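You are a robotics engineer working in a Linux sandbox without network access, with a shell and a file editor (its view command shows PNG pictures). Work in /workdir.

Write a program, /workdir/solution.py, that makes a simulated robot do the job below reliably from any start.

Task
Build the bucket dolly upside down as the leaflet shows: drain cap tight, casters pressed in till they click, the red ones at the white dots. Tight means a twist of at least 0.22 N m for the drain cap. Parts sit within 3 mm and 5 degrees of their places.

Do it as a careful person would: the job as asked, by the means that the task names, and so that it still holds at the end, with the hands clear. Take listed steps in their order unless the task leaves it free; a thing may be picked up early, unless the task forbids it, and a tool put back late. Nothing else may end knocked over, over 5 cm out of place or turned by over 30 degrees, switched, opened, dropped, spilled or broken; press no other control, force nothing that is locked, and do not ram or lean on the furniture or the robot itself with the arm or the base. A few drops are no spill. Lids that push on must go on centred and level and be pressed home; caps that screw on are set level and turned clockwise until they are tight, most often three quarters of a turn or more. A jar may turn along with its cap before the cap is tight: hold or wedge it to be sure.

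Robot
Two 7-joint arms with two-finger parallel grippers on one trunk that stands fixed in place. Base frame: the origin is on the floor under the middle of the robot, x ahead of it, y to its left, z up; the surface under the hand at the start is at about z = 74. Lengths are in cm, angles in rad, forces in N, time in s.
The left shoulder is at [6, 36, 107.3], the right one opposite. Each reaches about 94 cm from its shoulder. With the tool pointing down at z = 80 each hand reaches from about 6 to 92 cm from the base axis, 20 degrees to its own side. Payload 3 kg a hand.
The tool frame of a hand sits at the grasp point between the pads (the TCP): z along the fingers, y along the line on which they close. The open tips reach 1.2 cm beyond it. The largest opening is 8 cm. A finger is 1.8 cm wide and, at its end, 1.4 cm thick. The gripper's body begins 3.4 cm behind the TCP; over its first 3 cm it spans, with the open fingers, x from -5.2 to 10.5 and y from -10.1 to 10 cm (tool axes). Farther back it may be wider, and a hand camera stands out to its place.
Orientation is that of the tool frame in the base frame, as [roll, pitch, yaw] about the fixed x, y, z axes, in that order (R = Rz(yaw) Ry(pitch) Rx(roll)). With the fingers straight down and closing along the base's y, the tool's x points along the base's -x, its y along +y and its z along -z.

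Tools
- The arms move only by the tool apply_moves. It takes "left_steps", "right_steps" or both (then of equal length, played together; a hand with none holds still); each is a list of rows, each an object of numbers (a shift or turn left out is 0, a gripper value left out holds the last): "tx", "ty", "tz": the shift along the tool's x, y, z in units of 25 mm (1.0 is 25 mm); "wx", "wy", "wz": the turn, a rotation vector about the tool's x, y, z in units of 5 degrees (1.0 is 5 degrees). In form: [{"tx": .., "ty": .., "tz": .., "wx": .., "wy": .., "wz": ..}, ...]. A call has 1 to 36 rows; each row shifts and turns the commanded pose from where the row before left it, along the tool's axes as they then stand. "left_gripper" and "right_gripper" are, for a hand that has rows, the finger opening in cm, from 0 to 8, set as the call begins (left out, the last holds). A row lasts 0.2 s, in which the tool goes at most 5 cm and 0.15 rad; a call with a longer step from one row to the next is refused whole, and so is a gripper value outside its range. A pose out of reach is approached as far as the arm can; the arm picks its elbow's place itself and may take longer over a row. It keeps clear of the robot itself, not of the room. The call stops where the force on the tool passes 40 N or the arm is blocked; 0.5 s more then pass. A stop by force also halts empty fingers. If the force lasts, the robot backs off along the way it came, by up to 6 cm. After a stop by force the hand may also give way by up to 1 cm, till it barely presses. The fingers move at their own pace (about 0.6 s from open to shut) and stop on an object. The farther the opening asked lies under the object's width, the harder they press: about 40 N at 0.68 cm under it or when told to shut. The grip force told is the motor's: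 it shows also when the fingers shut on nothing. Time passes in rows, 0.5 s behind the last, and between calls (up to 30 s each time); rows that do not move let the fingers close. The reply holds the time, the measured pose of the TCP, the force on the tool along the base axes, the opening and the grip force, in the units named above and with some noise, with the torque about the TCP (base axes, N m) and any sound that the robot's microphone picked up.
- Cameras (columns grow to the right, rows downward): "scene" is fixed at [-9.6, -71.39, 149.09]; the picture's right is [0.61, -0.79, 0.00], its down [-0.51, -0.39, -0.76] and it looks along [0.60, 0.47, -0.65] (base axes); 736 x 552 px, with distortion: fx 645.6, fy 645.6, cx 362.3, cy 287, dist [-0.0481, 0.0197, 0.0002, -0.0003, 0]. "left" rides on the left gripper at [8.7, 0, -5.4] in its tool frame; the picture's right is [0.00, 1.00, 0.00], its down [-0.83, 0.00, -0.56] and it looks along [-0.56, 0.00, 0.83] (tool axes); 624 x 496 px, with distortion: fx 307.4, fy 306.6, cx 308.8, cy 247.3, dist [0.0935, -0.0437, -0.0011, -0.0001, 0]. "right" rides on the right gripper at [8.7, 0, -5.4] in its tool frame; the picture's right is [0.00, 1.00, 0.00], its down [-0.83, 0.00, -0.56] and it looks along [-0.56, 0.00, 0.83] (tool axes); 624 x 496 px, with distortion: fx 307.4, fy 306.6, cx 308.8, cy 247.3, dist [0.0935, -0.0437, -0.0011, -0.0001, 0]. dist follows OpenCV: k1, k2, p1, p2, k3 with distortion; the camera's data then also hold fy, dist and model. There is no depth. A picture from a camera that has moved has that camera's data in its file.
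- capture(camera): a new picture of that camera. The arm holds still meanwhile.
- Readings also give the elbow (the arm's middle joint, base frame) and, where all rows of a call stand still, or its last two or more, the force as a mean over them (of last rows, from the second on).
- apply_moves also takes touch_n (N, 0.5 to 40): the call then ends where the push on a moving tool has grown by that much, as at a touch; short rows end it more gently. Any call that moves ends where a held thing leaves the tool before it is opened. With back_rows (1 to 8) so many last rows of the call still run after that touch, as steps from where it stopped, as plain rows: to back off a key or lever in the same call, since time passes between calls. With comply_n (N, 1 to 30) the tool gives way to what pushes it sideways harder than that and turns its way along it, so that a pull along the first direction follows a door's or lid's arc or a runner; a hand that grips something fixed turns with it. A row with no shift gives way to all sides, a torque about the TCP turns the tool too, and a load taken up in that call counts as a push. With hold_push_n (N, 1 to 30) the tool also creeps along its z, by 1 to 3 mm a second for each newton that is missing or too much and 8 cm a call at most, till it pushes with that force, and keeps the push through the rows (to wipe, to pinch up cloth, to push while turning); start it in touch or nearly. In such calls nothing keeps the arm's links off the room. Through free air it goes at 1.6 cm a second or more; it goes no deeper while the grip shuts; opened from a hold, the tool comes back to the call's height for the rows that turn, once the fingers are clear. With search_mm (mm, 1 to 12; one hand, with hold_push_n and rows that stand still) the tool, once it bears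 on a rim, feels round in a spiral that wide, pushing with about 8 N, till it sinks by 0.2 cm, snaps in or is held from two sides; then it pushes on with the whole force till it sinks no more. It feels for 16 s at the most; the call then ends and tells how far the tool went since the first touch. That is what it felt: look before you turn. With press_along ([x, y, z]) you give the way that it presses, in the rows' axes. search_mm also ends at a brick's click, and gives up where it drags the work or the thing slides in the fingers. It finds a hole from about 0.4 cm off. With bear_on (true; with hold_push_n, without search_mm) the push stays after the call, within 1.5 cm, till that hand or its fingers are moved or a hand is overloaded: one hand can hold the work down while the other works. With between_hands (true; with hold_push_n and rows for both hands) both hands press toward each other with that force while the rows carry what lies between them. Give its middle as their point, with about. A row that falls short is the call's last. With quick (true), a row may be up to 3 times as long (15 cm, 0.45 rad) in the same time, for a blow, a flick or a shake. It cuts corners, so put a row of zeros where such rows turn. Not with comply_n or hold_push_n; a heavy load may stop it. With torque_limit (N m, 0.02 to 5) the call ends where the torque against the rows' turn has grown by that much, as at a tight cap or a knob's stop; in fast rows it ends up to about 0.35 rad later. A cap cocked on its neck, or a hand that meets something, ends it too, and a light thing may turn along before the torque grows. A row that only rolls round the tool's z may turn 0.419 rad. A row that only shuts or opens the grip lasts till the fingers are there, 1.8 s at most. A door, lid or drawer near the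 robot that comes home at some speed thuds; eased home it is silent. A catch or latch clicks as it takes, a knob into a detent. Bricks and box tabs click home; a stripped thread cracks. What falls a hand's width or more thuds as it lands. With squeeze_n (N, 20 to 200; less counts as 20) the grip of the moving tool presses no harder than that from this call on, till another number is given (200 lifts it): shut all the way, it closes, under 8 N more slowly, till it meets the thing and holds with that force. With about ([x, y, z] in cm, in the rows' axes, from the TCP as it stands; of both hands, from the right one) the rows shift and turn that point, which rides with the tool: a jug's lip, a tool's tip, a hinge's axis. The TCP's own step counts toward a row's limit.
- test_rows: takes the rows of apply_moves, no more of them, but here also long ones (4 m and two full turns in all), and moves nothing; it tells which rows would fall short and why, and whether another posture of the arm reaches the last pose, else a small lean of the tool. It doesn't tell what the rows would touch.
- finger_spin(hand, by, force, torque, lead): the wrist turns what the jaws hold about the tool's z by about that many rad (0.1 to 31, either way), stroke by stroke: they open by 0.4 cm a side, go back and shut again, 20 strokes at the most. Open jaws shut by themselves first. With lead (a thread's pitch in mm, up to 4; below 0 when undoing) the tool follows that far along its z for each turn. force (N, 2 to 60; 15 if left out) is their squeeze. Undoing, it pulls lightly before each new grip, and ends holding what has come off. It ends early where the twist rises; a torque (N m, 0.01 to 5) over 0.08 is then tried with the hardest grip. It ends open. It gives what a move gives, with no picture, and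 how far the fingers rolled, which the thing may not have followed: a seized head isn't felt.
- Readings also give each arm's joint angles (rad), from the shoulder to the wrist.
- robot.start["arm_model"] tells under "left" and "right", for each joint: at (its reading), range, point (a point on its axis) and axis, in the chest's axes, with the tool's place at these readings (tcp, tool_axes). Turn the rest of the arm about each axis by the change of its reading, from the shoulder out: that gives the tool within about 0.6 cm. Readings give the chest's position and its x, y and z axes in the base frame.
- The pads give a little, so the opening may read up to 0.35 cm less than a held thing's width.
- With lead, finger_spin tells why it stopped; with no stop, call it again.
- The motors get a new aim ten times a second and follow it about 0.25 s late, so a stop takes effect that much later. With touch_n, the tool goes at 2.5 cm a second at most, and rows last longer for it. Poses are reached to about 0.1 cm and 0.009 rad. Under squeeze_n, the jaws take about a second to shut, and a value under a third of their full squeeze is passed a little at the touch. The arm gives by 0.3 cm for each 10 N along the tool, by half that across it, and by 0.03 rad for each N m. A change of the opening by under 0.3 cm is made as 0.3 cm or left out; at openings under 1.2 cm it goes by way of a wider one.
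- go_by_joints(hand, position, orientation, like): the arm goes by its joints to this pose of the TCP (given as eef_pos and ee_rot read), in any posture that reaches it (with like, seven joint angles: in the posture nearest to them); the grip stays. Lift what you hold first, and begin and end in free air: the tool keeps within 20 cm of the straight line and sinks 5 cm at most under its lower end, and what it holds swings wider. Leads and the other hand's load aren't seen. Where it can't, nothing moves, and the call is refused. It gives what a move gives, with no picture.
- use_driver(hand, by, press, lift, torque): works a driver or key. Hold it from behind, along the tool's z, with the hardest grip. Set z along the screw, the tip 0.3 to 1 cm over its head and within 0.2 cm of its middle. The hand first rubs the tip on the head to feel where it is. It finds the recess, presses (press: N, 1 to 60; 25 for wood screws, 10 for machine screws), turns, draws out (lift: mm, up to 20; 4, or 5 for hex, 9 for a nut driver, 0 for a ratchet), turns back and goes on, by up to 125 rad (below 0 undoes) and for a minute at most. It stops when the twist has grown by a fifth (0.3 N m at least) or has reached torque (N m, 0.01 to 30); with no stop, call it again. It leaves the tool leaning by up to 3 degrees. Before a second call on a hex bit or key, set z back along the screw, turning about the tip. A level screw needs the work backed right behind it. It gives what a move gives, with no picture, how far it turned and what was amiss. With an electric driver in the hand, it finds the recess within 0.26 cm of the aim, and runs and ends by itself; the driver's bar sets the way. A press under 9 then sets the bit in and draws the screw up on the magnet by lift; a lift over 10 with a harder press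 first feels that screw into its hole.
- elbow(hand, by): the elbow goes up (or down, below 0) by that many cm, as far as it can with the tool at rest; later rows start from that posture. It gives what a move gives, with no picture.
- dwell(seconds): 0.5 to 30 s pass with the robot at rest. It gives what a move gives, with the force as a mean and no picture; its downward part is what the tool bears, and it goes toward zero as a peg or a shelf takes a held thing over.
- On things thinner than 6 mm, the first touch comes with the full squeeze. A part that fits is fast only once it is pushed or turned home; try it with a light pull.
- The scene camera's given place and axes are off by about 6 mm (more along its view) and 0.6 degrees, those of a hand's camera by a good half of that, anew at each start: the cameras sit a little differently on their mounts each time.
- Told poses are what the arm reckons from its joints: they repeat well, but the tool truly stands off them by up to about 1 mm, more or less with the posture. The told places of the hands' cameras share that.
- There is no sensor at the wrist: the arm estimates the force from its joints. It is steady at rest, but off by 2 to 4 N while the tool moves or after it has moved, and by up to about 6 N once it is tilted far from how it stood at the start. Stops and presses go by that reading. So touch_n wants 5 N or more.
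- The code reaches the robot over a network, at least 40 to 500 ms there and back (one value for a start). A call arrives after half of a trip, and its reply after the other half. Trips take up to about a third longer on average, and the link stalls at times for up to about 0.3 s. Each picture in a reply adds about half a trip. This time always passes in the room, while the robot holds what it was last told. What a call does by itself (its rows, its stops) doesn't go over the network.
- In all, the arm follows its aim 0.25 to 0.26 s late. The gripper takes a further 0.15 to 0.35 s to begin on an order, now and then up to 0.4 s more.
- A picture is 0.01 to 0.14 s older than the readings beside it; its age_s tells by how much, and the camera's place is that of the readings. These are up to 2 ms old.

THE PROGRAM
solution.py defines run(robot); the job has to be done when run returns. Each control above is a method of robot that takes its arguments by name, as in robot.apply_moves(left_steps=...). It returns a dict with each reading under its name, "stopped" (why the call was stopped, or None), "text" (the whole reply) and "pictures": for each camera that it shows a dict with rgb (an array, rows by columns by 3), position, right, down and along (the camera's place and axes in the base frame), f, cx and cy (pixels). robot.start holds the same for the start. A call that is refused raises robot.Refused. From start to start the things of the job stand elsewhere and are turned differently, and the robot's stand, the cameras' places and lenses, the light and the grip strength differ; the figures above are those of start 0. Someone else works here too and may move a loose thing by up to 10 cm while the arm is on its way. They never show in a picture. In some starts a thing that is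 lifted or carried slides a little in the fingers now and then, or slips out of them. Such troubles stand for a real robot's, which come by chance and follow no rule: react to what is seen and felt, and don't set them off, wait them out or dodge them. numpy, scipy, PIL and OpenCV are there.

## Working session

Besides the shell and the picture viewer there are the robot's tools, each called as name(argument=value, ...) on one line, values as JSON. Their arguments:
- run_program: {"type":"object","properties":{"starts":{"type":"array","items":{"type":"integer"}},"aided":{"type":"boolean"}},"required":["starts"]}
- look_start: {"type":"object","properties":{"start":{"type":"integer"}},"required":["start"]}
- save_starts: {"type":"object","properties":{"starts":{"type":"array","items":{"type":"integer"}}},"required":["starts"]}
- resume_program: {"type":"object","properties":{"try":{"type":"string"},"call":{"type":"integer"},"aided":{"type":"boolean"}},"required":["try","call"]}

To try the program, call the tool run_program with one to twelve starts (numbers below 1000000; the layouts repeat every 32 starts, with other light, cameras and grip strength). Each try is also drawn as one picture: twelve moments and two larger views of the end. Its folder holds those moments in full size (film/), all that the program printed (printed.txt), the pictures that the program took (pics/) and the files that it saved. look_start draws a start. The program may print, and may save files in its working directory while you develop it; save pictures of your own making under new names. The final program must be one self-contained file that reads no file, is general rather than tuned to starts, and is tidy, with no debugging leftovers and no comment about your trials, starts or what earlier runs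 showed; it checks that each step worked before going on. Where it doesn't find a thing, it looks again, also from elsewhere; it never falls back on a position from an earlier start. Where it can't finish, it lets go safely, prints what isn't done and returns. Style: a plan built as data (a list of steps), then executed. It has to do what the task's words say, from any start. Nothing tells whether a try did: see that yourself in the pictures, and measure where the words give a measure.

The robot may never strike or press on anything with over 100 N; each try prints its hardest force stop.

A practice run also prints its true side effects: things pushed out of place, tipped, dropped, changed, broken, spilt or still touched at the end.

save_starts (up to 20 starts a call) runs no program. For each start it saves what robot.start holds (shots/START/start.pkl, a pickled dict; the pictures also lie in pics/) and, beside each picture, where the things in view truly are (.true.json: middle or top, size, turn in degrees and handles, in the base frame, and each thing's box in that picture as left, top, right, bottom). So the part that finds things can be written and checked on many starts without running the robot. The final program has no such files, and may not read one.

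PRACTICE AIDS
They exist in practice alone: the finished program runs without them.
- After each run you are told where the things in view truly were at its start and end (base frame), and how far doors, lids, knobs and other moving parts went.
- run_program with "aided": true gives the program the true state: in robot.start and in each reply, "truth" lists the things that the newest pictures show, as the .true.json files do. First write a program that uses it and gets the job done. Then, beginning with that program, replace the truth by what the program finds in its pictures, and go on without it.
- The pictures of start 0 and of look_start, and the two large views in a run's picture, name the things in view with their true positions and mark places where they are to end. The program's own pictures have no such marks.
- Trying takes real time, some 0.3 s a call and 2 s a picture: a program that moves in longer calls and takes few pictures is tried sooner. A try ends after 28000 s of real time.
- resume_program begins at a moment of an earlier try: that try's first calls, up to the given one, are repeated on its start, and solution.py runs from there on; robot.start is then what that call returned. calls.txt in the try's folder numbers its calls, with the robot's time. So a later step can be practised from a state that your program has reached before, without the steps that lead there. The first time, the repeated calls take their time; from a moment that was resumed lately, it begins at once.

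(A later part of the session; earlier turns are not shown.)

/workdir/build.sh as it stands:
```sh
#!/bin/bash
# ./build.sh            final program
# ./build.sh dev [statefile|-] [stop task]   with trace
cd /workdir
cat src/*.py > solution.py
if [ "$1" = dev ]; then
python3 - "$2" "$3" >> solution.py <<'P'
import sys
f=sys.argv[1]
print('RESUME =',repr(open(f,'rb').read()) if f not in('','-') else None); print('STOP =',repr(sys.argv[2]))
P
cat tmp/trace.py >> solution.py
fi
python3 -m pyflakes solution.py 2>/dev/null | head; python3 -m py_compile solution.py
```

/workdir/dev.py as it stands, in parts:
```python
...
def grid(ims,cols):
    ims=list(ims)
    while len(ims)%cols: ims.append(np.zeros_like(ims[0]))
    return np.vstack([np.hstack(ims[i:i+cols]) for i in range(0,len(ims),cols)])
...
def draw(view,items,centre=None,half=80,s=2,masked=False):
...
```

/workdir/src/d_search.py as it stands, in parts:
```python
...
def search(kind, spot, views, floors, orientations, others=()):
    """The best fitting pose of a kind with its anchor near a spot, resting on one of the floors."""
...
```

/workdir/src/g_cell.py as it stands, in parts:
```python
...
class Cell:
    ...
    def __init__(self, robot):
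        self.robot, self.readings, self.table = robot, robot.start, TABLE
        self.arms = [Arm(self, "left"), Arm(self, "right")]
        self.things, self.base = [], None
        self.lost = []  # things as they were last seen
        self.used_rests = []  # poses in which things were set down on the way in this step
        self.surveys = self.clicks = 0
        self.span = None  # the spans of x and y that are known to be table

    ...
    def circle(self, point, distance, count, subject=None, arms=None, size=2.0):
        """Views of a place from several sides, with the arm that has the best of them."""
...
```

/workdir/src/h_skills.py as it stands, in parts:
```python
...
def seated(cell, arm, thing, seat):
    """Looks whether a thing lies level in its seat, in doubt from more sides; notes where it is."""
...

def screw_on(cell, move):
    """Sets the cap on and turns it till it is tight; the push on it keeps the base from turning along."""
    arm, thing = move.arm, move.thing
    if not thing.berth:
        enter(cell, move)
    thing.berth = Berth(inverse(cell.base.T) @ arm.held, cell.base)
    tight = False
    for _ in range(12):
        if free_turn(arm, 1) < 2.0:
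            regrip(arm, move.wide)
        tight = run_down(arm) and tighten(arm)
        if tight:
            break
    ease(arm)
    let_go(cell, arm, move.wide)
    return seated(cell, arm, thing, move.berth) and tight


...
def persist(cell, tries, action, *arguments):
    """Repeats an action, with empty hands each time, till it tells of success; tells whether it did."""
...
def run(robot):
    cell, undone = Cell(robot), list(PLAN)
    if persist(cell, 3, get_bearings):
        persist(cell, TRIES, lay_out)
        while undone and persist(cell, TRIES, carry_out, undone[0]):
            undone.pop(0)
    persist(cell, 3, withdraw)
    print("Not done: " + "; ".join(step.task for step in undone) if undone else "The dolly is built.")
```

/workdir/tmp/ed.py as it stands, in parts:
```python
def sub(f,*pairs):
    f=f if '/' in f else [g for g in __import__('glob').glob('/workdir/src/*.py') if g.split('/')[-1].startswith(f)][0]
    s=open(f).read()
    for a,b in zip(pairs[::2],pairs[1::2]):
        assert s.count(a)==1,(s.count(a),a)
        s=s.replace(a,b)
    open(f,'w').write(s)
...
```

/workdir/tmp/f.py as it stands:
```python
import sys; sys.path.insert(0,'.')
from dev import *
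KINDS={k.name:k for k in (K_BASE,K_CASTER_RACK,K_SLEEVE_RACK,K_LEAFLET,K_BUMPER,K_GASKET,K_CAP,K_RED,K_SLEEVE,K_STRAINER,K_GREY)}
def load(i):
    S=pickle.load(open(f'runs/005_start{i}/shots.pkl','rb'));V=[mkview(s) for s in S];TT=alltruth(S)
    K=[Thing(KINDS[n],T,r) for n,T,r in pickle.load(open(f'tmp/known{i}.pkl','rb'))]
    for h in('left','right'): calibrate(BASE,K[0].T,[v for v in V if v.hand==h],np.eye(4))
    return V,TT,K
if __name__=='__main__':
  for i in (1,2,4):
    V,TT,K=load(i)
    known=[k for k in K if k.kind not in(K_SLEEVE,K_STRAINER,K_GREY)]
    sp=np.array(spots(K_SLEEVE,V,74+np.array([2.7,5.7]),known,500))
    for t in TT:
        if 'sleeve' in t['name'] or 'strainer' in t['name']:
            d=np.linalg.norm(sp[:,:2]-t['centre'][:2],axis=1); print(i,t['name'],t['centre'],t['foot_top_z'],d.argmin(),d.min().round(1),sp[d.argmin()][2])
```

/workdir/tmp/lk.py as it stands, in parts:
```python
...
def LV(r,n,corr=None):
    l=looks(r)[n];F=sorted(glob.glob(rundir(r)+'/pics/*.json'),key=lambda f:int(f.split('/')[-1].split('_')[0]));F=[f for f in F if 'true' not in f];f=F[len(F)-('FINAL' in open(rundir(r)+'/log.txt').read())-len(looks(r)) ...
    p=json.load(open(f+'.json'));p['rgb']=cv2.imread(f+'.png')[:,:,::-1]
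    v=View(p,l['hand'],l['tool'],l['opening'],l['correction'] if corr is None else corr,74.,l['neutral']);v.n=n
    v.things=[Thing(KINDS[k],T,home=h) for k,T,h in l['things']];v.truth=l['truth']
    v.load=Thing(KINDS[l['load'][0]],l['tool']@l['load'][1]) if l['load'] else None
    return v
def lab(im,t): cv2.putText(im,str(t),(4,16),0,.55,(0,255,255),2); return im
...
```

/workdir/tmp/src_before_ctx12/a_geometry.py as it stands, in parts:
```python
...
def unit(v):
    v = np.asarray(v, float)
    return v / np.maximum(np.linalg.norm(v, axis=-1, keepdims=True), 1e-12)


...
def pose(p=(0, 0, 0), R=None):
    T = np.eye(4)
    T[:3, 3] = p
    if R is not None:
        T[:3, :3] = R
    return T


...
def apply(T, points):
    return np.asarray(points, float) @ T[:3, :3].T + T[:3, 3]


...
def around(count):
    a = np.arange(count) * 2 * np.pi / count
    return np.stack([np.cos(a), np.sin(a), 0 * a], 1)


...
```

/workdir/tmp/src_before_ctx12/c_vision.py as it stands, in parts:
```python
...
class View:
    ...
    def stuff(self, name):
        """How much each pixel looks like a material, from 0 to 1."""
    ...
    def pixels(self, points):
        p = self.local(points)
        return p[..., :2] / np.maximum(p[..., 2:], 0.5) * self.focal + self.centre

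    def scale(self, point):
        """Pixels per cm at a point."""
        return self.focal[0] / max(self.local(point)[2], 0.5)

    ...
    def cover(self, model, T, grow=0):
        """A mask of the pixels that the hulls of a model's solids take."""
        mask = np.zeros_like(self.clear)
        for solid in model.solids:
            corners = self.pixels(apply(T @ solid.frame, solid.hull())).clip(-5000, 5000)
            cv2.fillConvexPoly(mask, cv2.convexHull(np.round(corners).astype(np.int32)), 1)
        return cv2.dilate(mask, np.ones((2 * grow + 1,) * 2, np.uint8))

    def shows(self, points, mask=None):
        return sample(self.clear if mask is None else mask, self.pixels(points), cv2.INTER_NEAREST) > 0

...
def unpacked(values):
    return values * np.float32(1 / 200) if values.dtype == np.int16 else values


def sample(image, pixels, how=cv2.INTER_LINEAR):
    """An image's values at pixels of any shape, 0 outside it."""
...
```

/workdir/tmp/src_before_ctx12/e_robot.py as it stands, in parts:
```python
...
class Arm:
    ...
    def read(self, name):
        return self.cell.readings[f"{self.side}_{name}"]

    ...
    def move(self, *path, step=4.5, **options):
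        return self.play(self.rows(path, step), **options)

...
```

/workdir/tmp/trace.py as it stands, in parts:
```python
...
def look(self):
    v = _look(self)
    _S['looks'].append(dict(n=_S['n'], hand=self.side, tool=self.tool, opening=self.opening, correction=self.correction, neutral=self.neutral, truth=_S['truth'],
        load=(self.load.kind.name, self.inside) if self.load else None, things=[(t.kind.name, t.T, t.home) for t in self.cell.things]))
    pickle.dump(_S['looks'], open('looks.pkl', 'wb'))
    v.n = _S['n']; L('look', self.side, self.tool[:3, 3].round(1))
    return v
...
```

resume_program(try="039_start58", call=164, aided=true)

```text
start 58: the program ran to its end; ended at 468 s after 1 calls; force stops 0; side effects: dolly cap is still touched; picture: runs/044_start58/film.png
truly, at the start (base frame, cm): rubber bumper middle [64.6, -27.1, 74.8], turned 178.0 degrees; caster sleeve middle [51.9, -48.0, 75.5], turned -46.0 degrees; rubber bumper middle [55.2, -32.8, 74.8], turned -83.0 degrees; caster sleeve middle [88.1, -18.4, 75.5], turned 24.0 degrees; rubber bumper middle [81.6, -39.0, 74.8], turned -36.0 degrees; caster sleeve middle [91.2, -23.6, 75.5], turned -98.0 degrees; rubber bumper middle [66.3, -34.8, 74.8], turned -91.0 degrees; caster sleeve middle [88.7, -9.6, 75.5], turned -99.0 degrees; rubber bumper middle [80.8, -26.6, 74.8], turned 125.0 degrees; caster sleeve middle [62.9, -46.6, 75.5], turned 179.0 degrees; drain strainer middle [73.6, -28.8, 75.2], turned 12.0 degrees; drain gasket middle [68.9, -43.3, 74.4], turned 134.0 degrees; plain caster middle [56.0, 51.0, 75.5], turned -139.0 degrees; plain caster middle [68.2, 50.6, 75.5], turned 34.0 degrees; braked caster middle [64.0, 29.9, 78.8], turned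 -90.0 degrees; braked caster middle [88.1, 20.1, 75.5], turned -180.0 degrees
truly, at the end (base frame, cm): rubber bumper middle [64.6, -27.1, 74.8], turned 178.0 degrees; caster sleeve middle [51.9, -48.0, 75.5], turned -46.0 degrees; rubber bumper middle [55.2, -32.8, 74.8], turned -83.0 degrees; caster sleeve middle [88.1, -18.4, 75.5], turned 24.0 degrees; rubber bumper middle [81.6, -39.0, 74.8], turned -36.0 degrees; caster sleeve middle [91.2, -23.6, 75.5], turned -98.0 degrees; rubber bumper middle [66.3, -34.8, 74.8], turned -91.0 degrees; caster sleeve middle [88.7, -9.6, 75.5], turned -99.0 degrees; rubber bumper middle [80.8, -26.6, 74.8], turned 125.0 degrees; caster sleeve middle [62.9, -46.6, 75.5], turned 179.0 degrees; drain gasket middle [68.1, 4.4, 77.8], turned -151.0 degrees; plain caster middle [56.0, 51.0, 75.5], turned -139.0 degrees; plain caster middle [68.2, 50.6, 75.5], turned 34.0 degrees; braked caster middle [64.0, 29.9, 78.8], turned -90.0 degrees; braked caster middle [88.1, 20.1, 75.5], turned -180.0 degrees; plain caster middle [74.0, 30.2, 78.8], turned -90.0 degrees
[('gasket', [68.0, 4.4, 77.8], 0, -152.0)]
[('gasket', [68.0, 4.4, 77.8], 0, -152.0)]
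```

```bash
cd /workdir; cat tmp/cs.py; cat tmp/mul.py | head -40; sed -n 1,140p src/d_search.py
```

```text
import sys; sys.path.insert(0,'/workdir/tmp')
from lk import *
np.set_printoptions(precision=2,suppress=True,linewidth=200)
class Rb:
    start={f'{h}_{k}':v for h,s in (('left',1),('right',-1)) for k,v in (('eef_pos',[56,60*s,110]),('ee_rot',[np.pi,0,np.pi]),('gripper_width',8),('joint angles',[0]*7))}
def CS(run,n=None):
    f=sorted(glob.glob(f'/workdir/runs/{run}/state*.pkl'))[-1] if n is None else f'/workdir/runs/{run}/state{n:04d}.pkl'
    st=pickle.load(open(f,'rb'));c=Cell(Rb())
    c.things=[Thing(KINDS[k],T,r,b,h) for k,T,r,b,h in st['things']];c.base=c.things[0]
    for t in c.things: t.berth=None if t.berth is None else Berth(t.berth,c.base)
    c.note_span();c.step=[s for s in PLAN if s.task==st['task']][0];c.seat=Berth(c.step.seat,c.base)
    return c
lean=lambda T:int(np.degrees(np.arccos(-T[2,2].clip(-1,1))))
def mv(m): return f"{m.thing.kind.name} at {m.thing.middle.round(1)} {m.arm.side} cost {m.cost:.1f} w{m.width:.2f}/{m.wide:.2f} lean {lean(m.thing.T @ m.grasp)},{lean(m.berth.T @ m.goal)} -> {m.berth.host.kind.name if m.berth.host else 'table'} {m.berth.T[:3,3].round(1)}"
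def top(c,marks=(),size=700):
    R=Relief(c.things,74.);h=R.grown[150:500,200:900,0]
    im=cv2.applyColorMap(((h-74).clip(0,14)/14*255).astype(np.uint8)[::-1,::-1].copy(),cv2.COLORMAP_TURBO)
    return im
if __name__=='__main__':
    ims=[]
    for r in sys.argv[1:]:
        c=CS(r);print(r,c.step.task,c.seat.T[:3,3],c.span)
        for t in c.loose:
            if t.kind is c.step.kind:
                P=Planner(c,t);print('  ',t.middle,t.T[:3,2],'take',P.take.min(1),'n',np.isfinite(P.take).sum(1),'covered',P.is_covered(),'seat',P.seat_options(c.seat)[0].min(1),'rests',len(P.rests(0)))
        ims.append(lab(top(c),r))
    cv2.imwrite('/workdir/tmp/a.png',grid(ims,2))
import sys,subprocess,cv2,numpy as np
# mul.py "RUN spec spec" "RUN spec" ... -> tmp/a.png, 4 per row
ims=[]
for a in sys.argv[1:]:
    a=a.split();subprocess.run(['python3','/workdir/tmp/lk.py']+a,check=True);im=cv2.imread('/workdir/tmp/a.png')
    t=[im[y:y+400,x:x+400] for y in range(0,im.shape[0],400) for x in range(0,im.shape[1],400)];ims+=t[:len(a)-1]
while len(ims)%4 and len(ims)>4: ims.append(0*ims[0])
cv2.imwrite('/workdir/tmp/a.png',np.vstack([np.hstack(ims[i:i+4]) for i in range(0,len(ims),4)]))


# ------------------------------------------------------------------ finding things

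TABLE = 74.0
AREA = ((31, 100), (-76, 66))  # the spans of x and y in which things are sought
SURE, DOUBTFUL = 0.45, 0.25  # ratings of a fit


def sphere(count):
    z = 1 - (2 * np.arange(count) + 1) / count
    a = np.arange(count) * np.pi * (3 - 5 ** 0.5)
    return np.stack([np.sqrt(1 - z * z) * np.cos(a), np.sqrt(1 - z * z) * np.sin(a), z], 1)


def spins(count):
    return turn(np.arange(count)[:, None] * 2 * np.pi / count * Z)


def attitudes(ups, turns):
    """Orientations in which each of these directions of a thing points up, turned about the vertical."""
    return np.concatenate([spins(turns) @ aligning(unit(up), Z) for up in ups])


def lattice(area, step, height=0.0):
    return np.stack(np.meshgrid(np.arange(*area[0], step), np.arange(*area[1], step), [height], indexing="ij"), -1)[:, :, 0]


class Kind:
    """A sort of thing: its shape, the colour by which it is spotted, and how it may lie."""

    SIGHTS = sphere(160)

    def __init__(self, name, model, stuff, anchor, blob, usual, upset=None, detail=56):
        self.name, self.model, self.stuff, self.detail = name, model, stuff, detail
        self.anchor, self.blob = np.array(anchor, float), blob  # middle and radius of the coloured patch
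        self.usual, self.upset = usual, usual if upset is None else upset  # orientations; those after a fall

    @cached_property
    def sketches(self):
        """For each direction of sight, a fixed number of visible edge points and coloured points."""
        model, rows = self.model, []
        patch = np.vstack([apply(s.frame, s.surface(1.5 * model.spacing)) for s in model.solids if s.stuff == self.stuff])
        for sight in self.SIGHTS:
            eye = model.middle + sight * (25 + 2 * model.radius)
            points, tangents, weights = model.outline(eye, 1.3)
            weights = weights * np.linalg.norm(np.cross(tangents, sight), axis=1)
            picks = np.searchsorted(np.cumsum(weights) / weights.sum(), (np.arange(self.detail) + 0.5) / self.detail)
            shown = patch[~model.hides(patch, eye)]
            shown = shown if len(shown) else patch
            rows.append((points[picks], tangents[picks], shown[np.random.default_rng(0).integers(len(shown), size=16)]))
        return [np.array(column, np.float32) for column in zip(*rows)]

    @cached_property
    def skin(self):
        return self.model.surface(0.14)

    def rises(self, orientations):
        """How high the anchor lies over the floor in these orientations."""
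        return (orientations[:, 2] @ (self.anchor - self.model.points).T).max(1)

    def scores(self, R, p, views, stride):
        """Rates many poses at once (rotations, places of the anchor), so many cm apart, by edges and colour."""
        totals = np.zeros((3, len(R)))
        for view in views:
            depth = np.maximum(view.local(p)[:, 2:], 1)
            inside = np.flatnonzero((np.abs(view.pixels(p) - view.centre) < view.centre + view.focal * self.model.radius / depth).all(1))
            for i in range(0, len(inside), 4000):
                some = inside[i:i + 4000]
                pixels = 0.45 * stride * view.focal[0] / np.median(depth[some])
                totals[:, some] += self.evidence(R[some], p[some], view, min((1, 2, 4, 8), key=lambda b: abs(np.log(b / pixels))))
        return (totals[0] + 0.4 * totals[1]) / (totals[2] + 0.4)

    def evidence(self, R, p, view, blur):
        points, tangents, patches = self.sketches
        origin = p - R @ self.anchor
        sight = ((np.einsum("nij,ni->nj", R, view.eye - origin) - self.model.middle) @ self.SIGHTS.T).argmax(1)
        Rt = (R.transpose(0, 2, 1) @ view.camera[:3, :3]).astype(np.float32)
        shift = view.local(origin).astype(np.float32)[:, None]
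        focal, centre = view.focal.astype(np.float32), view.centre.astype(np.float32)
        q, t, c = points[sight] @ Rt + shift, tangents[sight] @ Rt, patches[sight] @ Rt + shift
        flat = q[..., :2] / np.maximum(q[..., 2:], 1)
        du, dv = t[..., 0] - flat[..., 0] * t[..., 2], t[..., 1] - flat[..., 1] * t[..., 2]
        pixels = flat * focal + centre
        grain = sample(view.grain(blur), pixels)
        edges = (grain[..., 0] * (dv * dv - du * du) - 2 * grain[..., 1] * du * dv) / (du * du + dv * dv + 1e-6)
        colour = sample(view.stuff(self.stuff), c[..., :2] / np.maximum(c[..., 2:], 1) * focal + centre)
        return edges.mean(1), colour.mean(1), sample(view.clear, pixels[:, ::4], cv2.INTER_NEAREST).mean(1)

    def colour(self, T, views):
        shares = []
        for view in views:
            sight = np.argmax(self.SIGHTS @ (apply(inverse(T), view.eye) - self.model.middle))
            points = apply(T, self.sketches[2][sight])
            shares += list(sample(view.stuff(self.stuff), view.pixels(points[view.shows(points)])))
        return float(np.mean(shares)) if shares else 0.0


@dataclass(eq=False)
class Thing:
    kind: Kind
    T: np.ndarray
    rating: float = 1.0
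    berth: object = None  # its place in the base, once it is set in
    home: bool = False  # mounted for good
    tamped: int = 0  # how often it was pressed down where it hangs

    @property
    def middle(self):
        return apply(self.T, self.kind.model.middle)

    @property
    def solid(self):
        return self.kind.model, self.T

    @property
    def points(self):
        return apply(self.T, self.kind.model.points)

    def distance(self, points):
        return self.kind.model.distance(apply(inverse(self.T), points))

    def clashes(self, other):
        """Whether the two cannot both be where they are taken to be."""
        apart = self.middle - other.middle
        if np.linalg.norm(apart) > self.kind.model.radius + other.kind.model.radius:
            return False
        if other.kind in FLOORS:
            return np.mean(other.distance(self.points) < 0.1) > 0.7
        stacked = other.home and other.kind is not self.kind  # mounted parts share their axis with those that follow
        return np.hypot(apart[0], apart[1]) < 1.6 and not stacked or np.mean(other.distance(self.points) < 0.1) > 0.3


def best_views(views, point, count):
    """The views that show a point largest, with its surroundings in the clear."""
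    ring = np.vstack([point, point + 2.0 * around(8)])
    merits = [view.shows(ring).mean() ** 3 * view.scale(point) * unit(view.eye - point)[2] for view in views]
    return [views[i] for i in np.argsort(merits)[::-1][:count] if merits[i] > 0.15 * max(merits)]
```

```bash
cd /workdir && sed -n 140,346p src/d_search.py; cat tmp/lk.py
```

```text
def screens(things, point):
    """The solids that may hide something at a point."""
    return [thing.solid for thing in things if np.linalg.norm(thing.middle - point) < thing.kind.model.radius + 9]


def rated(kind, T, views, others=(), blur=0):
    """A thing with how well the views bear it out; a pose that reaches into the table counts for less."""
    sunk = TABLE - 0.5 - apply(T, kind.model.points)[:, 2].min()
    rating = support(kind.model, T, views, others, blur) * (0.4 + 0.6 * min(1.0, kind.colour(T, views) / 0.5))
    return Thing(kind, T, rating - 0.4 * max(0, sunk))


def peaks(scores, apart, count):
    found = np.argwhere((scores == ndimage.maximum_filter(scores, int(apart) | 1)) & (scores > 0.02))
    return sorted(map(tuple, found), key=lambda ij: -scores[ij])[:count]


def colour_spots(kind, views, heights, known, count, area=AREA):
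    """Places where the views agree on a patch of the kind's colour that no known thing explains."""
    step, layers = 0.5, []
    grid = lattice(area, step)
    free = [view.clear & (1 - sum((view.cover(*thing.solid) for thing in known if thing.kind not in FLOORS),
                                  0 * view.clear).clip(0, 1)) for view in views]
    for height in heights:
        votes, seen = np.zeros((2,) + grid.shape[:2], np.float32)
        for view, mask in zip(views, free):
            pixels = view.pixels(grid + height * Z)
            weight = sample(mask, pixels, cv2.INTER_NEAREST) * np.maximum(unit(view.eye - grid - height * Z)[..., 2], 0) ** 2
            votes += weight * sample(view.stuff(kind.stuff), pixels)
            seen += weight
        inner, outer = (cv2.GaussianBlur(votes, (0, 0), k * kind.blob / step)
                        / (cv2.GaussianBlur(seen, (0, 0), k * kind.blob / step) + 0.3) for k in (0.55, 1.5))
        layers.append(inner - 0.9 * outer)
    levels = np.argmax(layers, 0)
    return [grid[ij] + heights[levels[ij]] * Z for ij in peaks(np.max(layers, 0), 1.6 * kind.blob / step, count)]


def shape_spots(kind, views, orientations, floors, count, area, step):
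    """The best scoring poses on a lattice; floors gives the heights under its points."""
    grid = lattice(area, step)
    p = grid.reshape(-1, 3)
    p = p + floors(p)[:, None] * Z
    rises = kind.rises(orientations)
    scores = np.array([kind.scores(np.tile(R, (len(p), 1, 1)), p + rise * Z, views, step).reshape(grid.shape[:2])
                       for R, rise in zip(orientations, rises)])
    best, p = scores.argmax(0), p.reshape(grid.shape)
    return [pose(p[ij] + rises[best[ij]] * Z - orientations[best[ij]] @ kind.anchor, orientations[best[ij]])
            for ij in peaks(scores.max(0), 5, count)]


def climb(kind, R, p, views, stride, spread, keeps, others=(), axes=np.eye(3)):
    """Narrows many rough poses down to the best fitting one."""
    rng = np.random.default_rng(0)
    lever = 1.8 / kind.model.radius * np.ones(3)
    scores = kind.scores(R, p, views, stride)
    for keep in keeps:
        best = np.argsort(-scores)[:keep]
        stride = max(0.6 * stride, 0.06)
        noise = rng.normal(size=(len(best), 40, 6)) * (np.arange(40) > 0)[:, None]
        noise = (noise * np.minimum(0.7 * stride * np.r_[1, 1, 1, lever], 0.4 * np.array(spread))).reshape(-1, 6)
        R = turn(noise[:, 3:] @ axes.T) @ np.repeat(R[best], 40, 0)
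        p = np.repeat(p[best], 40, 0) + noise[:, :3] @ axes.T
        scores = kind.scores(R, p, views, stride).reshape(-1, 40)
        best = scores.argmax(1) + 40 * np.arange(len(scores))
        R, p, scores = R[best], p[best], scores.ravel()[best]
    tried = []
    for i in np.argsort(-scores):
        if len(tried) < 3 and all(np.linalg.norm(R[i] - R[j]) + 0.5 * np.linalg.norm(p[i] - p[j]) > 0.25 for j in tried):
            tried.append(i)
    fitted = [fit(kind.model, pose(p[i] - R[i] @ kind.anchor, R[i]), views, spread, (4, 3, 2, 1.5), others, axes) for i in tried]
    return max((rated(kind, T, views, others) for T in fitted), key=lambda thing: thing.rating)


def search(kind, spot, views, floors, orientations, others=()):
    """The best fitting pose of a kind with its anchor near a spot, resting on one of the floors."""
    span = 0.6 * kind.blob + 0.3
    steps = np.linspace(-span, span, int(np.clip(np.sqrt(20000 / len(orientations)), 5, 15)))
    offsets = np.stack(np.meshgrid(steps, steps, floors), -1).reshape(-1, 3) + spot * (1, 1, 0)
    p = (offsets[None] + kind.rises(orientations)[:, None, None] * Z).reshape(-1, 3)
    spread = FREE if np.ptp(orientations[:, 2, 2]) > 0.01 else LEVEL
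    keeps = (160, 80, 30, 12) if len(orientations) > 100 else (26, 13, 5, 3)
    return climb(kind, np.repeat(orientations, len(offsets), 0), p, views, steps[1] - steps[0], spread, keeps, others)


def refine(kind, T, views, spread, others=(), axes=np.eye(3)):
    """The best fitting pose within about the spread of a given one."""
    steps = np.random.default_rng(0).normal(size=(1200, 6)) * spread
    stride = max(0.15, 0.4 * max(spread[:3]))
    far = climb(kind, turn(steps[:, 3:] @ axes.T) @ T[:3, :3], apply(T, kind.anchor) + steps[:, :3] @ axes.T, views,
                stride, spread, (24, 12, 6, 4), others, axes)
    near = rated(kind, fit(kind.model, T, views, spread, (6, 4, 3, 2, 1.5), others, axes), views, others)
    return far if far.rating > near.rating + 0.02 else near


def floor_heights(points, known, table):
    """The height of the rack, the base or else the table under each point."""
    heights = np.full(len(points), table)
    for thing in known:
        if thing.kind in FLOORS:
            top = apply(thing.T, thing.kind.anchor)[2]
            heights[thing.distance(points * (1, 1, 0) + (top - 0.5) * Z) < 0] = top
    return heights


def holes(kind, known):
    """The poses in which the racks and the base take a thing of this kind."""
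    return [rack.T @ pose(hole) for rack in known for hole in HOLES.get((rack.kind, kind), ())]


def rested(thing, views, known, table):
    """A fitted thing, set down in the hole or on the floor that it is nearly on, and level where it nearly is."""
    kind, T = thing.kind, thing.T
    others = screens([other for other in known if other is not thing], thing.middle)
    for hole in holes(kind, known):
        if T[2, 2] > 0.95 and np.linalg.norm((hole - T)[:3, 3]) < 1.3:
            found = rated(kind, fit(kind.model, stood(T, hole[:3, 3]), views, STANDING, (6, 4, 3, 2, 1.5), others), views, others)
            if found.rating > thing.rating - 0.12:
                return found
    if kind in RINGS and T[2, 2] < -0.1:
        T = T @ pose(2 * kind.model.middle[2] * Z, turn(np.pi * X))
    up = T[:3, 1 if kind in CASTERS else 2]
    level = abs(up[2]) > 0.98
    if level:
        T = stepped(T, np.r_[0, 0, 0, turn_vector(aligning(up, np.sign(up[2]) * Z))], apply(T, kind.model.middle))
    points = apply(T, kind.model.points)
    gap = min(points[:, 2].min() - floor_heights(points[::9], known, table), key=abs)
    if abs(gap) > 0.8:
        return thing
    ray = sum(unit(view.eye - thing.middle) for view in views)
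    T = fit(kind.model, shifted(T, -gap * ray / ray[2]), views, SEATED if level else (1, 1, 0.05, 0.05, 0.05, 0.3), (4, 3, 2, 1.5), others)
    found = rated(kind, T, views, others)
    return found if level and abs(gap) < 0.4 or found.rating > thing.rating - (0.06 if gap > -0.3 else 0.15) else thing


def fits_at(kind, spot, views, known, table, orientations):
    """The ways in which a thing may lie with its anchor near a spot; a caster looks much like its mirror image."""
    others = screens(known, spot)
    floors = np.unique(floor_heights(spot + np.vstack([0 * Z, 2.5 * around(6)]), known, table))
    found = [search(kind, spot, views, floors, orientations, others)]
    if kind in CASTERS and found[0].rating > DOUBTFUL:
        found.append(refine(kind, found[0].T @ MIRRORED, views, NEARBY, others))
    return [rested(thing, views, known, table) for thing in found]


def fit_in_hole(kind, hole, views, known):
    R = spins(1 if kind in ROUND else 60)
    return climb(kind, R, hole[:3, 3] + R @ kind.anchor, views, 0.35, STANDING, (8, 4, 3), screens(known, hole[:3, 3] + kind.anchor * Z))


def candidates(kind, views, known, table, wanted, upset, area):
    """Fits of a kind, wherever there is a sign of one."""
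    orientations = kind.upset if upset else kind.usual
    for hole in holes(kind, known):
        chosen = best_views(views, apply(hole, kind.anchor * Z), 3)
        if chosen:
            yield fit_in_hole(kind, hole, chosen, known)
    if kind.blob < 2:
        spots = [apply(T, kind.anchor) for T in shape_spots(
            kind, views, orientations, lambda p: floor_heights(p, known, table), 3 * wanted + 12, area, 0.5 if upset else 0.35)]
    else:
        heights = table + np.array((1.5, 4, 6.5) if kind.anchor[2] > 5 else (kind.anchor[2], kind.anchor[2] + 3))
        spots = colour_spots(kind, views, heights, known, 2 * wanted + (12 if kind is K_GREY else 3), area)
    for spot in spots:
        chosen = best_views(views, spot, 3)
        if chosen:
            yield from fits_at(kind, spot, chosen, known, table, orientations)


def find_all(kind, views, known, table, wanted, upset=False, area=AREA):
    """Up to so many things of a kind that are not among the known ones, the surest first."""
    kept = []
    for thing in sorted(candidates(kind, views, known, table, wanted, upset, area), key=lambda t: -t.rating):
        if thing.rating > DOUBTFUL and not any(thing.clashes(other) for other in known + kept):
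            kept.append(thing)
    return kept[:wanted]


STANDING = (0.15, 0.15, 0.02, 1e-4, 1e-4, 0.3)  # the spread of a thing in a hole
NEARBY = (0.4, 0.4, 0.4, 0.12, 0.12, 0.2)
MIRRORED = pose(WHEEL, turn(np.pi * unit(0.28 * X + Z))) @ pose(-WHEEL)  # keeps a caster's wheel and fork about in place
UPRIGHT = np.eye(3)[None]
ON_ITS_SIDE = X + 0.12 * Z  # what points up in a lying peg
TOPPLED = np.concatenate([attitudes([Z, -Z], 1), attitudes([ON_ITS_SIDE], 24)])
CASTER_UPS = unit([Y, -Y, X - 0.14 * Z, -X - 0.21 * Z, -X + 0.62 * Z])
TUMBLED = np.concatenate([attitudes([Z, *CASTER_UPS], 36), attitudes(sphere(60), 18)])
TIPPED = np.concatenate([UPRIGHT, attitudes([X + 4 * Z, X + 1.8 * Z, X + Z, X], 16)])

K_BASE = Kind("base", BASE, "green", PLATE * Z, 12, spins(180)[:36])
K_CASTER_RACK = Kind("caster rack", CASTER_RACK, "wood", 2.8 * Z, 9, spins(72)[:36])
K_SLEEVE_RACK = Kind("sleeve rack", SLEEVE_RACK, "wood", 2.0 * Z, 8, spins(72)[:36])
K_LEAFLET = Kind("leaflet", LEAFLET, "paper", LEAFLET.middle, 14, turn(np.linspace(-0.45, 0.45, 23)[:, None] * Z), detail=120)
K_STRAINER = Kind("strainer", STRAINER, "steel", 2.0 * Z, 1.2, UPRIGHT, TOPPLED)
K_GASKET = Kind("gasket", GASKET, "orange", 0.4 * Z, 2.6, UPRIGHT, TIPPED)
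K_CAP = Kind("drain cap", CAP, "yellow", 2.2 * Z, 2.2, spins(36)[:18], attitudes([Z, -Z, X, Y, X + Y, X - Y, 0.6 * Y - Z], 24))
K_BUMPER = Kind("bumper", BUMPER, "black", 0.9 * Z, 3.2, UPRIGHT, TIPPED)
K_SLEEVE = Kind("sleeve", SLEEVE, "white", 2.7 * Z, 1.2, UPRIGHT, TOPPLED)
K_RED = Kind("red caster", RED_CASTER, "red", WHEEL, 2.3, TUMBLED[TUMBLED[:, 2, 2] > -0.6], TUMBLED)
K_GREY = Kind("grey caster", GREY_CASTER, "tyre", WHEEL, 2.3, K_RED.usual, TUMBLED)

FLOORS = (K_BASE, K_CASTER_RACK, K_SLEEVE_RACK)
CASTERS, RINGS = (K_RED, K_GREY), (K_GASKET, K_BUMPER)
HEAD_ON = {kind: Kind(kind.name, caster_model(kind.stuff, kind is K_RED, True), kind.stuff, WHEEL, 2.3, UPRIGHT, detail=90) for kind in CASTERS}
ROUND = RINGS + (K_STRAINER, K_SLEEVE)
HOLES = {(K_CASTER_RACK, K_RED): CASTER_HOLES, (K_CASTER_RACK, K_GREY): CASTER_HOLES, (K_SLEEVE_RACK, K_SLEEVE): SLEEVE_HOLES,
         (K_BASE, K_STRAINER): [3.95 * Z], (K_BASE, K_CAP): [4.85 * Z], (K_BASE, K_SLEEVE): SOCKETS + 3.95 * Z,
         (K_BASE, K_RED): SOCKETS + 4.7 * Z, (K_BASE, K_GREY): SOCKETS + 4.7 * Z}
import sys; sys.path.insert(0,'/workdir')
from dev import *
KINDS={k.name:k for k in FLOORS+(K_LEAFLET,)+tuple(STOCK)}
def rundir(r): return sorted(glob.glob(f'/workdir/runs/{r}*' if '_' not in str(r) else f'/workdir/runs/{r}'))[-1]
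_c={}
def looks(r):
    if r not in _c: _c[r]={l['n']:l for l in pickle.load(open(rundir(r)+'/looks.pkl','rb'))}
    return _c[r]
def LV(r,n,corr=None):
    l=looks(r)[n];F=sorted(glob.glob(rundir(r)+'/pics/*.json'),key=lambda f:int(f.split('/')[-1].split('_')[0]));F=[f for f in F if 'true' not in f];f=F[len(F)-('FINAL' in open(rundir(r)+'/log.txt').read())-len(looks(r))+list(looks(r)).index(n)][:-5]
    p=json.load(open(f+'.json'));p['rgb']=cv2.imread(f+'.png')[:,:,::-1]
    v=View(p,l['hand'],l['tool'],l['opening'],l['correction'] if corr is None else corr,74.,l['neutral']);v.n=n
    v.things=[Thing(KINDS[k],T,home=h) for k,T,h in l['things']];v.truth=l['truth']
    v.load=Thing(KINDS[l['load'][0]],l['tool']@l['load'][1]) if l['load'] else None
    return v
def lab(im,t): cv2.putText(im,str(t),(4,16),0,.55,(0,255,255),2); return im
if __name__=='__main__':
    # lk.py RUN n[:kind|load|x,y,z][:halfcm] ...
    r=sys.argv[1];ims=[]
    for a in sys.argv[2:]:
        a=a.split(':');v=LV(r,int(a[0]));what=a[1] if len(a)>1 else ''
        items=[t.solid for t in v.things+([v.load] if v.load else []) if t.kind is not K_LEAFLET]
        if a[-1]=='n': items=[];a=a[:-1]
        if not what: im=cv2.resize(draw(v,items,s=1),(400,400*496//624));im=np.vstack([im,np.zeros((400-im.shape[0],400,3),np.uint8)])
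        else:
            c=v.load.middle if what=='load' else np.array(eval(what),float) if ',' in what else min([t for t in v.things if t.kind.name.startswith(what)],key=lambda t:np.linalg.norm(t.middle-v.tool[:3,3])).middle
            h=v.scale(c)*(float(a[2]) if len(a)>2 else 4);im=cv2.resize(draw(v,items,c,h,200/h),(400,400))
        ims.append(lab(im,a[0]))
    cv2.imwrite('/workdir/tmp/a.png',grid(ims,min(4,len(ims))))
```

```bash
cd /workdir && cat > tmp/gk.py <<'E'
import sys,re; sys.path.insert(0,'/workdir/tmp')
from lk import *
ims=[]
for f in sorted(glob.glob('/workdir/runs/03[4-9]*/log.txt')):
    r=f.split('/')[-2]; t=open(f).read()
    m=re.search(r'(\d+)\s+tighten = True.*?(\d+)\s+look',t,re.S)
    if not m: continue
    try: v=LV(r,int(m.group(2)))
    except Exception as e: print(r,e); continue
    base=v.things[0]; base.T=fit(BASE,base.T,[v],SEATED,(10,6,4,3,2,1.5))
    wall=apply(base.T,2.15*around(36)+(PLATE+0.35)*Z)
    cap=(CAP,base.T@pose(4.25*Z))
    keep=v.shows(wall)&(((v.eye-wall)*(wall-base.T[:3,3]))[:,:2].sum(1)>0)
    s=sample(v.stuff('orange'),v.pixels(wall[keep]))
    c=wall.mean(0)
    print(r,v.n,keep.sum(),s.mean().round(2) if len(s) else None, np.degrees(np.arcsin(unit(v.eye-c)[2])).round())
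    if r[-2:] in('57','58','59','60'):
        h=v.scale(c)*5; ims.append(lab(cv2.resize(draw(v,[],c,h,200/h),(300,300)),r))
cv2.imwrite('/workdir/tmp/a.png',grid(ims,4))
E
OMP_NUM_THREADS=1 python3 tmp/gk.py
```

```text
034_start34 199 13 0.69 75.0
034_start35 170 15 0.85 59.0
034_start36 190 16 0.55 57.0
034_start37 183 13 0.01 70.0
034_start38 194 6 0.0 80.0
034_start39 187 14 0.0 63.0
035_start34 170 14 0.28 65.0
035_start40 177 15 0.93 63.0
035_start41 181 15 0.87 61.0
035_start42 255 15 0.01 60.0
035_start43 228 12 0.95 71.0
035_start44 179 14 0.88 62.0
036_start42 207 15 0.97 57.0
036_start46 194 8 0.52 76.0
036_start47 161 16 0.79 55.0
036_start48 203 13 0.14 70.0
036_start49 204 15 0.01 62.0
036_start50 179 14 1.0 64.0
037_start51 186 15 0.98 59.0
037_start52 179 16 0.71 57.0
037_start53 158 13 0.63 73.0
037_start55 399 13 0.68 71.0
037_start56 186 15 0.87 63.0
038_start54 245 14 0.9 66.0
039_start54 191 15 0.82 64.0
039_start57 176 15 0.6 59.0
039_start58 197 15 0.0 60.0
039_start59 182 15 0.87 63.0
039_start60 190 15 0.86 59.0
039_start61 175 15 0.69 59.0
```

View /workdir/tmp/a.png

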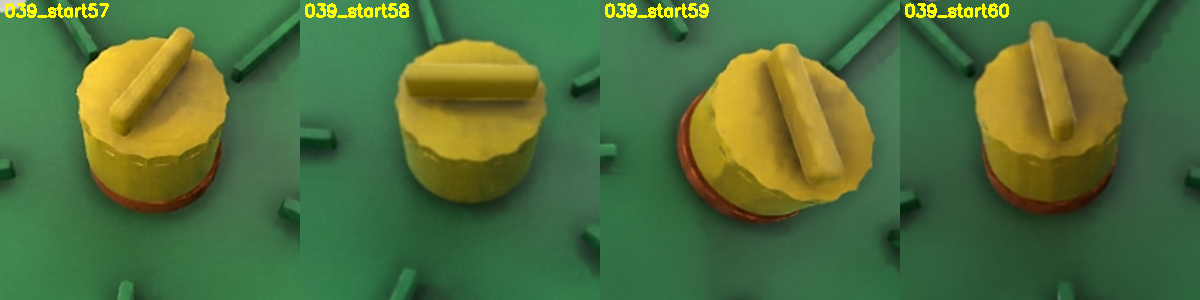

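```bash
cd /workdir && python3 - <<'E'
p='tmp/gk.py'; s=open(p).read()
s=s.replace("    c=wall.mean(0)\n","""    c=wall.mean(0)
    W=apply(base.T,np.array([2.15*around(36)+(PLATE+h)*Z for h in (0,0.2,0.4,0.6)]))
    px=v.pixels(W); S=(sample(v.stuff('orange'),px)+sample(v.stuff('red'),px)).clip(0,1).max(0)
    rg=sample(v.tones[...,1].astype(np.float32),px).max(0)
    print(round(S.sum(),1), np.sort(rg)[-6].round(2),end=' ')
""").replace("if r[-2:] in('57','58','59','60')","if r in('034_start37','034_start38','034_start39','035_start42','036_start49','036_start48','035_start34','039_start58')")
open(p,'w').write(s)
E
OMP_NUM_THREADS=1 python3 tmp/gk.py
```

```text
9.8 0.59 034_start34 199 13 0.69 75.0
14.0 0.68 034_start35 170 15 0.85 59.0
11.1 0.73 034_start36 190 16 0.55 57.0
0.7 0.22 034_start37 183 13 0.01 70.0
0.0 0.23 034_start38 194 6 0.0 80.0
0.9 0.25 034_start39 187 14 0.0 63.0
8.4 0.55 035_start34 170 14 0.28 65.0
15.0 0.69 035_start40 177 15 0.93 63.0
14.2 0.73 035_start41 181 15 0.87 61.0
1.8 0.21 035_start42 255 15 0.01 60.0
12.4 0.62 035_start43 228 12 0.95 71.0
14.1 0.7 035_start44 179 14 0.88 62.0
16.1 0.69 036_start42 207 15 0.97 57.0
6.2 0.47 036_start46 194 8 0.52 76.0
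14.3 0.72 036_start47 161 16 0.79 55.0
2.6 0.23 036_start48 203 13 0.14 70.0
0.8 0.23 036_start49 204 15 0.01 62.0
15.9 0.74 036_start50 179 14 1.0 64.0
16.5 0.7 037_start51 186 15 0.98 59.0
14.0 0.67 037_start52 179 16 0.71 57.0
9.5 0.67 037_start53 158 13 0.63 73.0
10.3 0.65 037_start55 399 13 0.68 71.0
13.7 0.66 037_start56 186 15 0.87 63.0
13.9 0.66 038_start54 245 14 0.9 66.0
13.8 0.74 039_start54 191 15 0.82 64.0
12.8 0.68 039_start57 176 15 0.6 59.0
0.0 0.23 039_start58 197 15 0.0 60.0
13.6 0.76 039_start59 182 15 0.87 63.0
14.0 0.73 039_start60 190 15 0.86 59.0
12.0 0.74 039_start61 175 15 0.69 59.0
```

View /workdir/tmp/a.png

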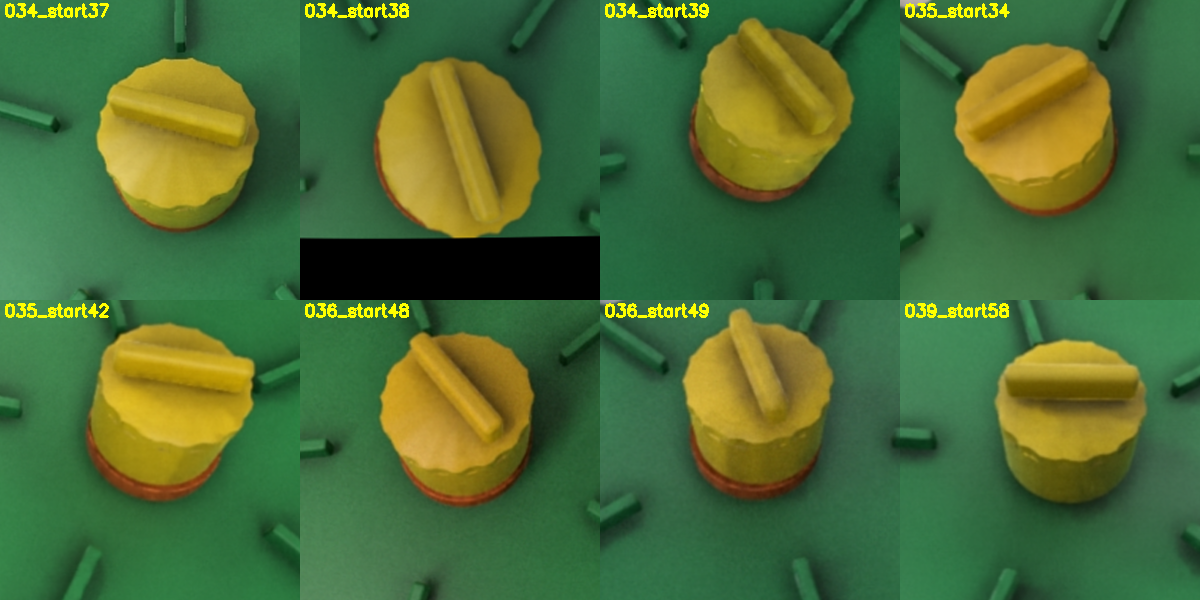

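```bash
cd /workdir && cat > tmp/gk.py <<'E'
import sys,re; sys.path.insert(0,'/workdir/tmp')
from lk import *
out=[]
for f in sorted(glob.glob('/workdir/runs/03[1-9]*/log.txt')):
    r=f.split('/')[-2]; t=open(f).read()
    m=re.search(r'(\d+)\s+tighten = True.*?(\d+)\s+look.*?(\d+)\s+look',t,re.S)
    if not m: continue
    try: v=LV(r,int(m.group(2))); w=LV(r,int(m.group(3)))
    except Exception as e: print(r,e); continue
    T=w.things[0].T@pose(PLATE*Z)
    area=np.sum(unpacked(v.stuff('orange'))*v.cover(GASKET,T,4))/v.scale(T[:3,3])**2
    out.append(f"{r[:3]}_{r[9:]}:{area:.2f}")
print(' '.join(out))
E
OMP_NUM_THREADS=1 python3 tmp/gk.py
```

```text
031_24:1.13 031_25:1.06 031_26:1.11 031_27:1.35 031_28:1.49 031_29:1.04 032_10:0.60 032_11:1.38 032_12:1.91 032_13:1.84 032_30:1.86 032_31:0.35 033_10:2.18 033_11:2.11 033_14:0.96 033_32:0.59 033_33:1.19 033_45:0.26 034_34:0.76 034_35:1.54 034_36:2.15 034_37:0.08 034_38:0.44 034_39:1.53 035_34:0.63 035_40:1.61 035_41:1.83 035_42:2.21 035_43:0.89 035_44:1.84 036_42:2.35 036_46:0.35 036_47:2.00 036_48:1.19 036_49:2.03 036_50:2.00 037_51:1.93 037_52:1.68 037_53:0.88 037_55:0.89 037_56:1.67 039_54:1.41 039_57:1.31 039_58:0.00 039_59:2.19 039_60:1.50 039_61:2.10
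```

```bash
cd /workdir && cp -r src tmp/src_before_ctx13 && cat tmp/ed.py && python3 - <<'E'
import sys; sys.path.insert(0,'tmp')
from ed import *
sub('h','''def screw_on(cell, move):
''','''def gasket_shows(cell, arm):
    """Whether the gasket's wall is to be seen under the cap, from here or else from other sides."""
    gasket = next(thing for thing in cell.things if thing.kind is K_GASKET)

    def area(view):
        return np.sum(unpacked(view.stuff(K_GASKET.stuff)) * view.cover(*gasket.solid, 4)) / view.scale(gasket.middle) ** 2

    return area(arm.look()) > 0.15 or any(area(view) > 0.15 for view in cell.circle(gasket.middle, 18, 3, gasket, [arm]))


def screw_on(cell, move):
''')
sub('h','''    return seated(cell, arm, thing, move.berth) and tight
''','''    if not (seated(cell, arm, thing, move.berth) and tight):
        return False
    cell.spoilt = [] if gasket_shows(cell, arm) else [K_GASKET]
    return True
''')
sub('h','''    persist(cell, 3, withdraw)
''','''    persist(cell, 3, withdraw)
    undone = [step for step in PLAN if step in undone or step.kind in cell.spoilt]
''')
sub('h','''@dataclass
class Step:''','''@dataclass(eq=False)
class Step:''')
sub('g','''        self.used_rests = []''','''        self.spoilt = []  # kinds of things that have left their seats beyond mending
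        self.used_rests = []''')
E
./build.sh && OMP_NUM_THREADS=1 timeout 550 python3 tmp/mock.py 0 2>&1 | tail -5; cat tmp/mock.py | head -60
```

```text
def sub(f,*pairs):
    f=f if '/' in f else [g for g in __import__('glob').glob('/workdir/src/*.py') if g.split('/')[-1].startswith(f)][0]
    s=open(f).read()
    for a,b in zip(pairs[::2],pairs[1::2]):
        assert s.count(a)==1,(s.count(a),a)
        s=s.replace(a,b)
    open(f,'w').write(s)
def redef(f,name,text):
    """replace a top-level def or a method by name"""
    import re
    f=[g for g in __import__('glob').glob('/workdir/src/*.py') if g.split('/')[-1].startswith(f)][0]
    L=open(f).read().split('\n')
    idx=[i for i,l in enumerate(L) if re.match(rf'\s*def {name}\(',l)]
    assert len(idx)==1,(name,idx)
    i=idx[0];ind=len(L[i])-len(L[i].lstrip());j=i+1
    while j<len(L) and (not L[j].strip() or len(L[j])-len(L[j].lstrip())>ind): j+=1
    while not L[j-1].strip(): j-=1
    new=text.strip('\n').split('\n') if text.strip() else []
    if not new:
        while j<len(L) and not L[j].strip(): j+=1
    L[i:j]=new
    open(f,'w').write('\n'.join(L))
Not done: gasket over the drain
0 400 35 takes, drags [24, 0]
# smoke test without pictures: kinematic robot, things from tmp/known, vision stubbed
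import sys; sys.path.insert(0,'.'); sys.path.insert(0,'tmp')
import dev; from dev import *
from f import KINDS
class R:
    class Refused(Exception): pass
    def __init__(s):
        s.T={'left':pose((68,5,105),DOWN),'right':pose((43,-53,109),DOWN)};s.w={'left':8,'right':8};s.n=0;s.start=s.rd();s.pic=pickle.load(open('runs/005_start0/shots.pkl','rb'))[0]['pic']
    def rd(s,stop=None):
        d={'stopped':stop,'text':'heard: snap'}
        for h in s.T: d.update({h+'_eef_pos':s.T[h][:3,3].tolist(),h+'_ee_rot':Rotation.from_matrix(s.T[h][:3,:3]).as_euler('xyz').tolist(),h+'_gripper_width':s.w[h],h+'_ft_force':[0,0,0],h+'_moment':[0,0,.6*(s.n%2)],h+'_joint angles':[0]*7})
        return d
    def apply_moves(s,**k):
        s.n+=1
        for h in s.T:
            for r in k.get(h+'_steps',[]):
                t=np.array([r.get(a,0) for a in('tx','ty','tz')])*2.5;w=np.radians([r.get(a,0)*5 for a in('wx','wy','wz')])
                assert np.linalg.norm(t)<=5 and (np.linalg.norm(w)<=.15 or abs(w[2])<=.419 and not w[:2].any() and not t.any()),(t,w)
                s.T[h]=s.T[h]@pose(t,turn(w))
            if h+'_gripper' in k: s.w[h]=k[h+'_gripper'] or W[0]
        return s.rd('torque' if 'torque_limit' in k else None)
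    def dwell(s,**k): return s.rd()
    def capture(s,camera):
        C=s.T[camera]@SIGHT;s.n+=1
        return {**s.rd(),'pictures':{camera:{**s.pic,'position':C[:3,3],'right':C[:3,0],'down':C[:3,1],'along':C[:3,2]}}}
W=[1]
_t=dev.take
NM=[0,0]
def tk(c,m): W[0]=m.width;NM[0]+=1;_t(c,m)
_d=dev.draw_out
def dr(c,m): NM[1]+=1;m.thing.T=m.berth.T
dev.draw_out=dr
dev.take=tk;dev.clings=lambda *a:False
dev.refine=lambda kind,T,*a,**k:Thing(kind,T,1);dev.rested=lambda t,*a:t;dev.rated=lambda k,T,*a:Thing(k,T,1);dev.fit=lambda m,T,*a,**k:T
for i in sys.argv[1:]:
    r=R()
    def gb(c):
        c.survey();c.things=[Thing(KINDS[n],T,q) for n,T,q in pickle.load(open(f'tmp/known{i}.pkl','rb'))];c.base=c.things[0];c.note_span()
        c.circle(c.base.middle,30,3,c.base,c.arms[:1],9)
    dev.get_bearings=lambda c:gb(c) or True;dev.support=lambda *a,**k:1;t0=time.time();dev.run(r);print(i,r.n,round(time.time()-t0),"takes, drags",NM,flush=True);NM[:]=0,0
```

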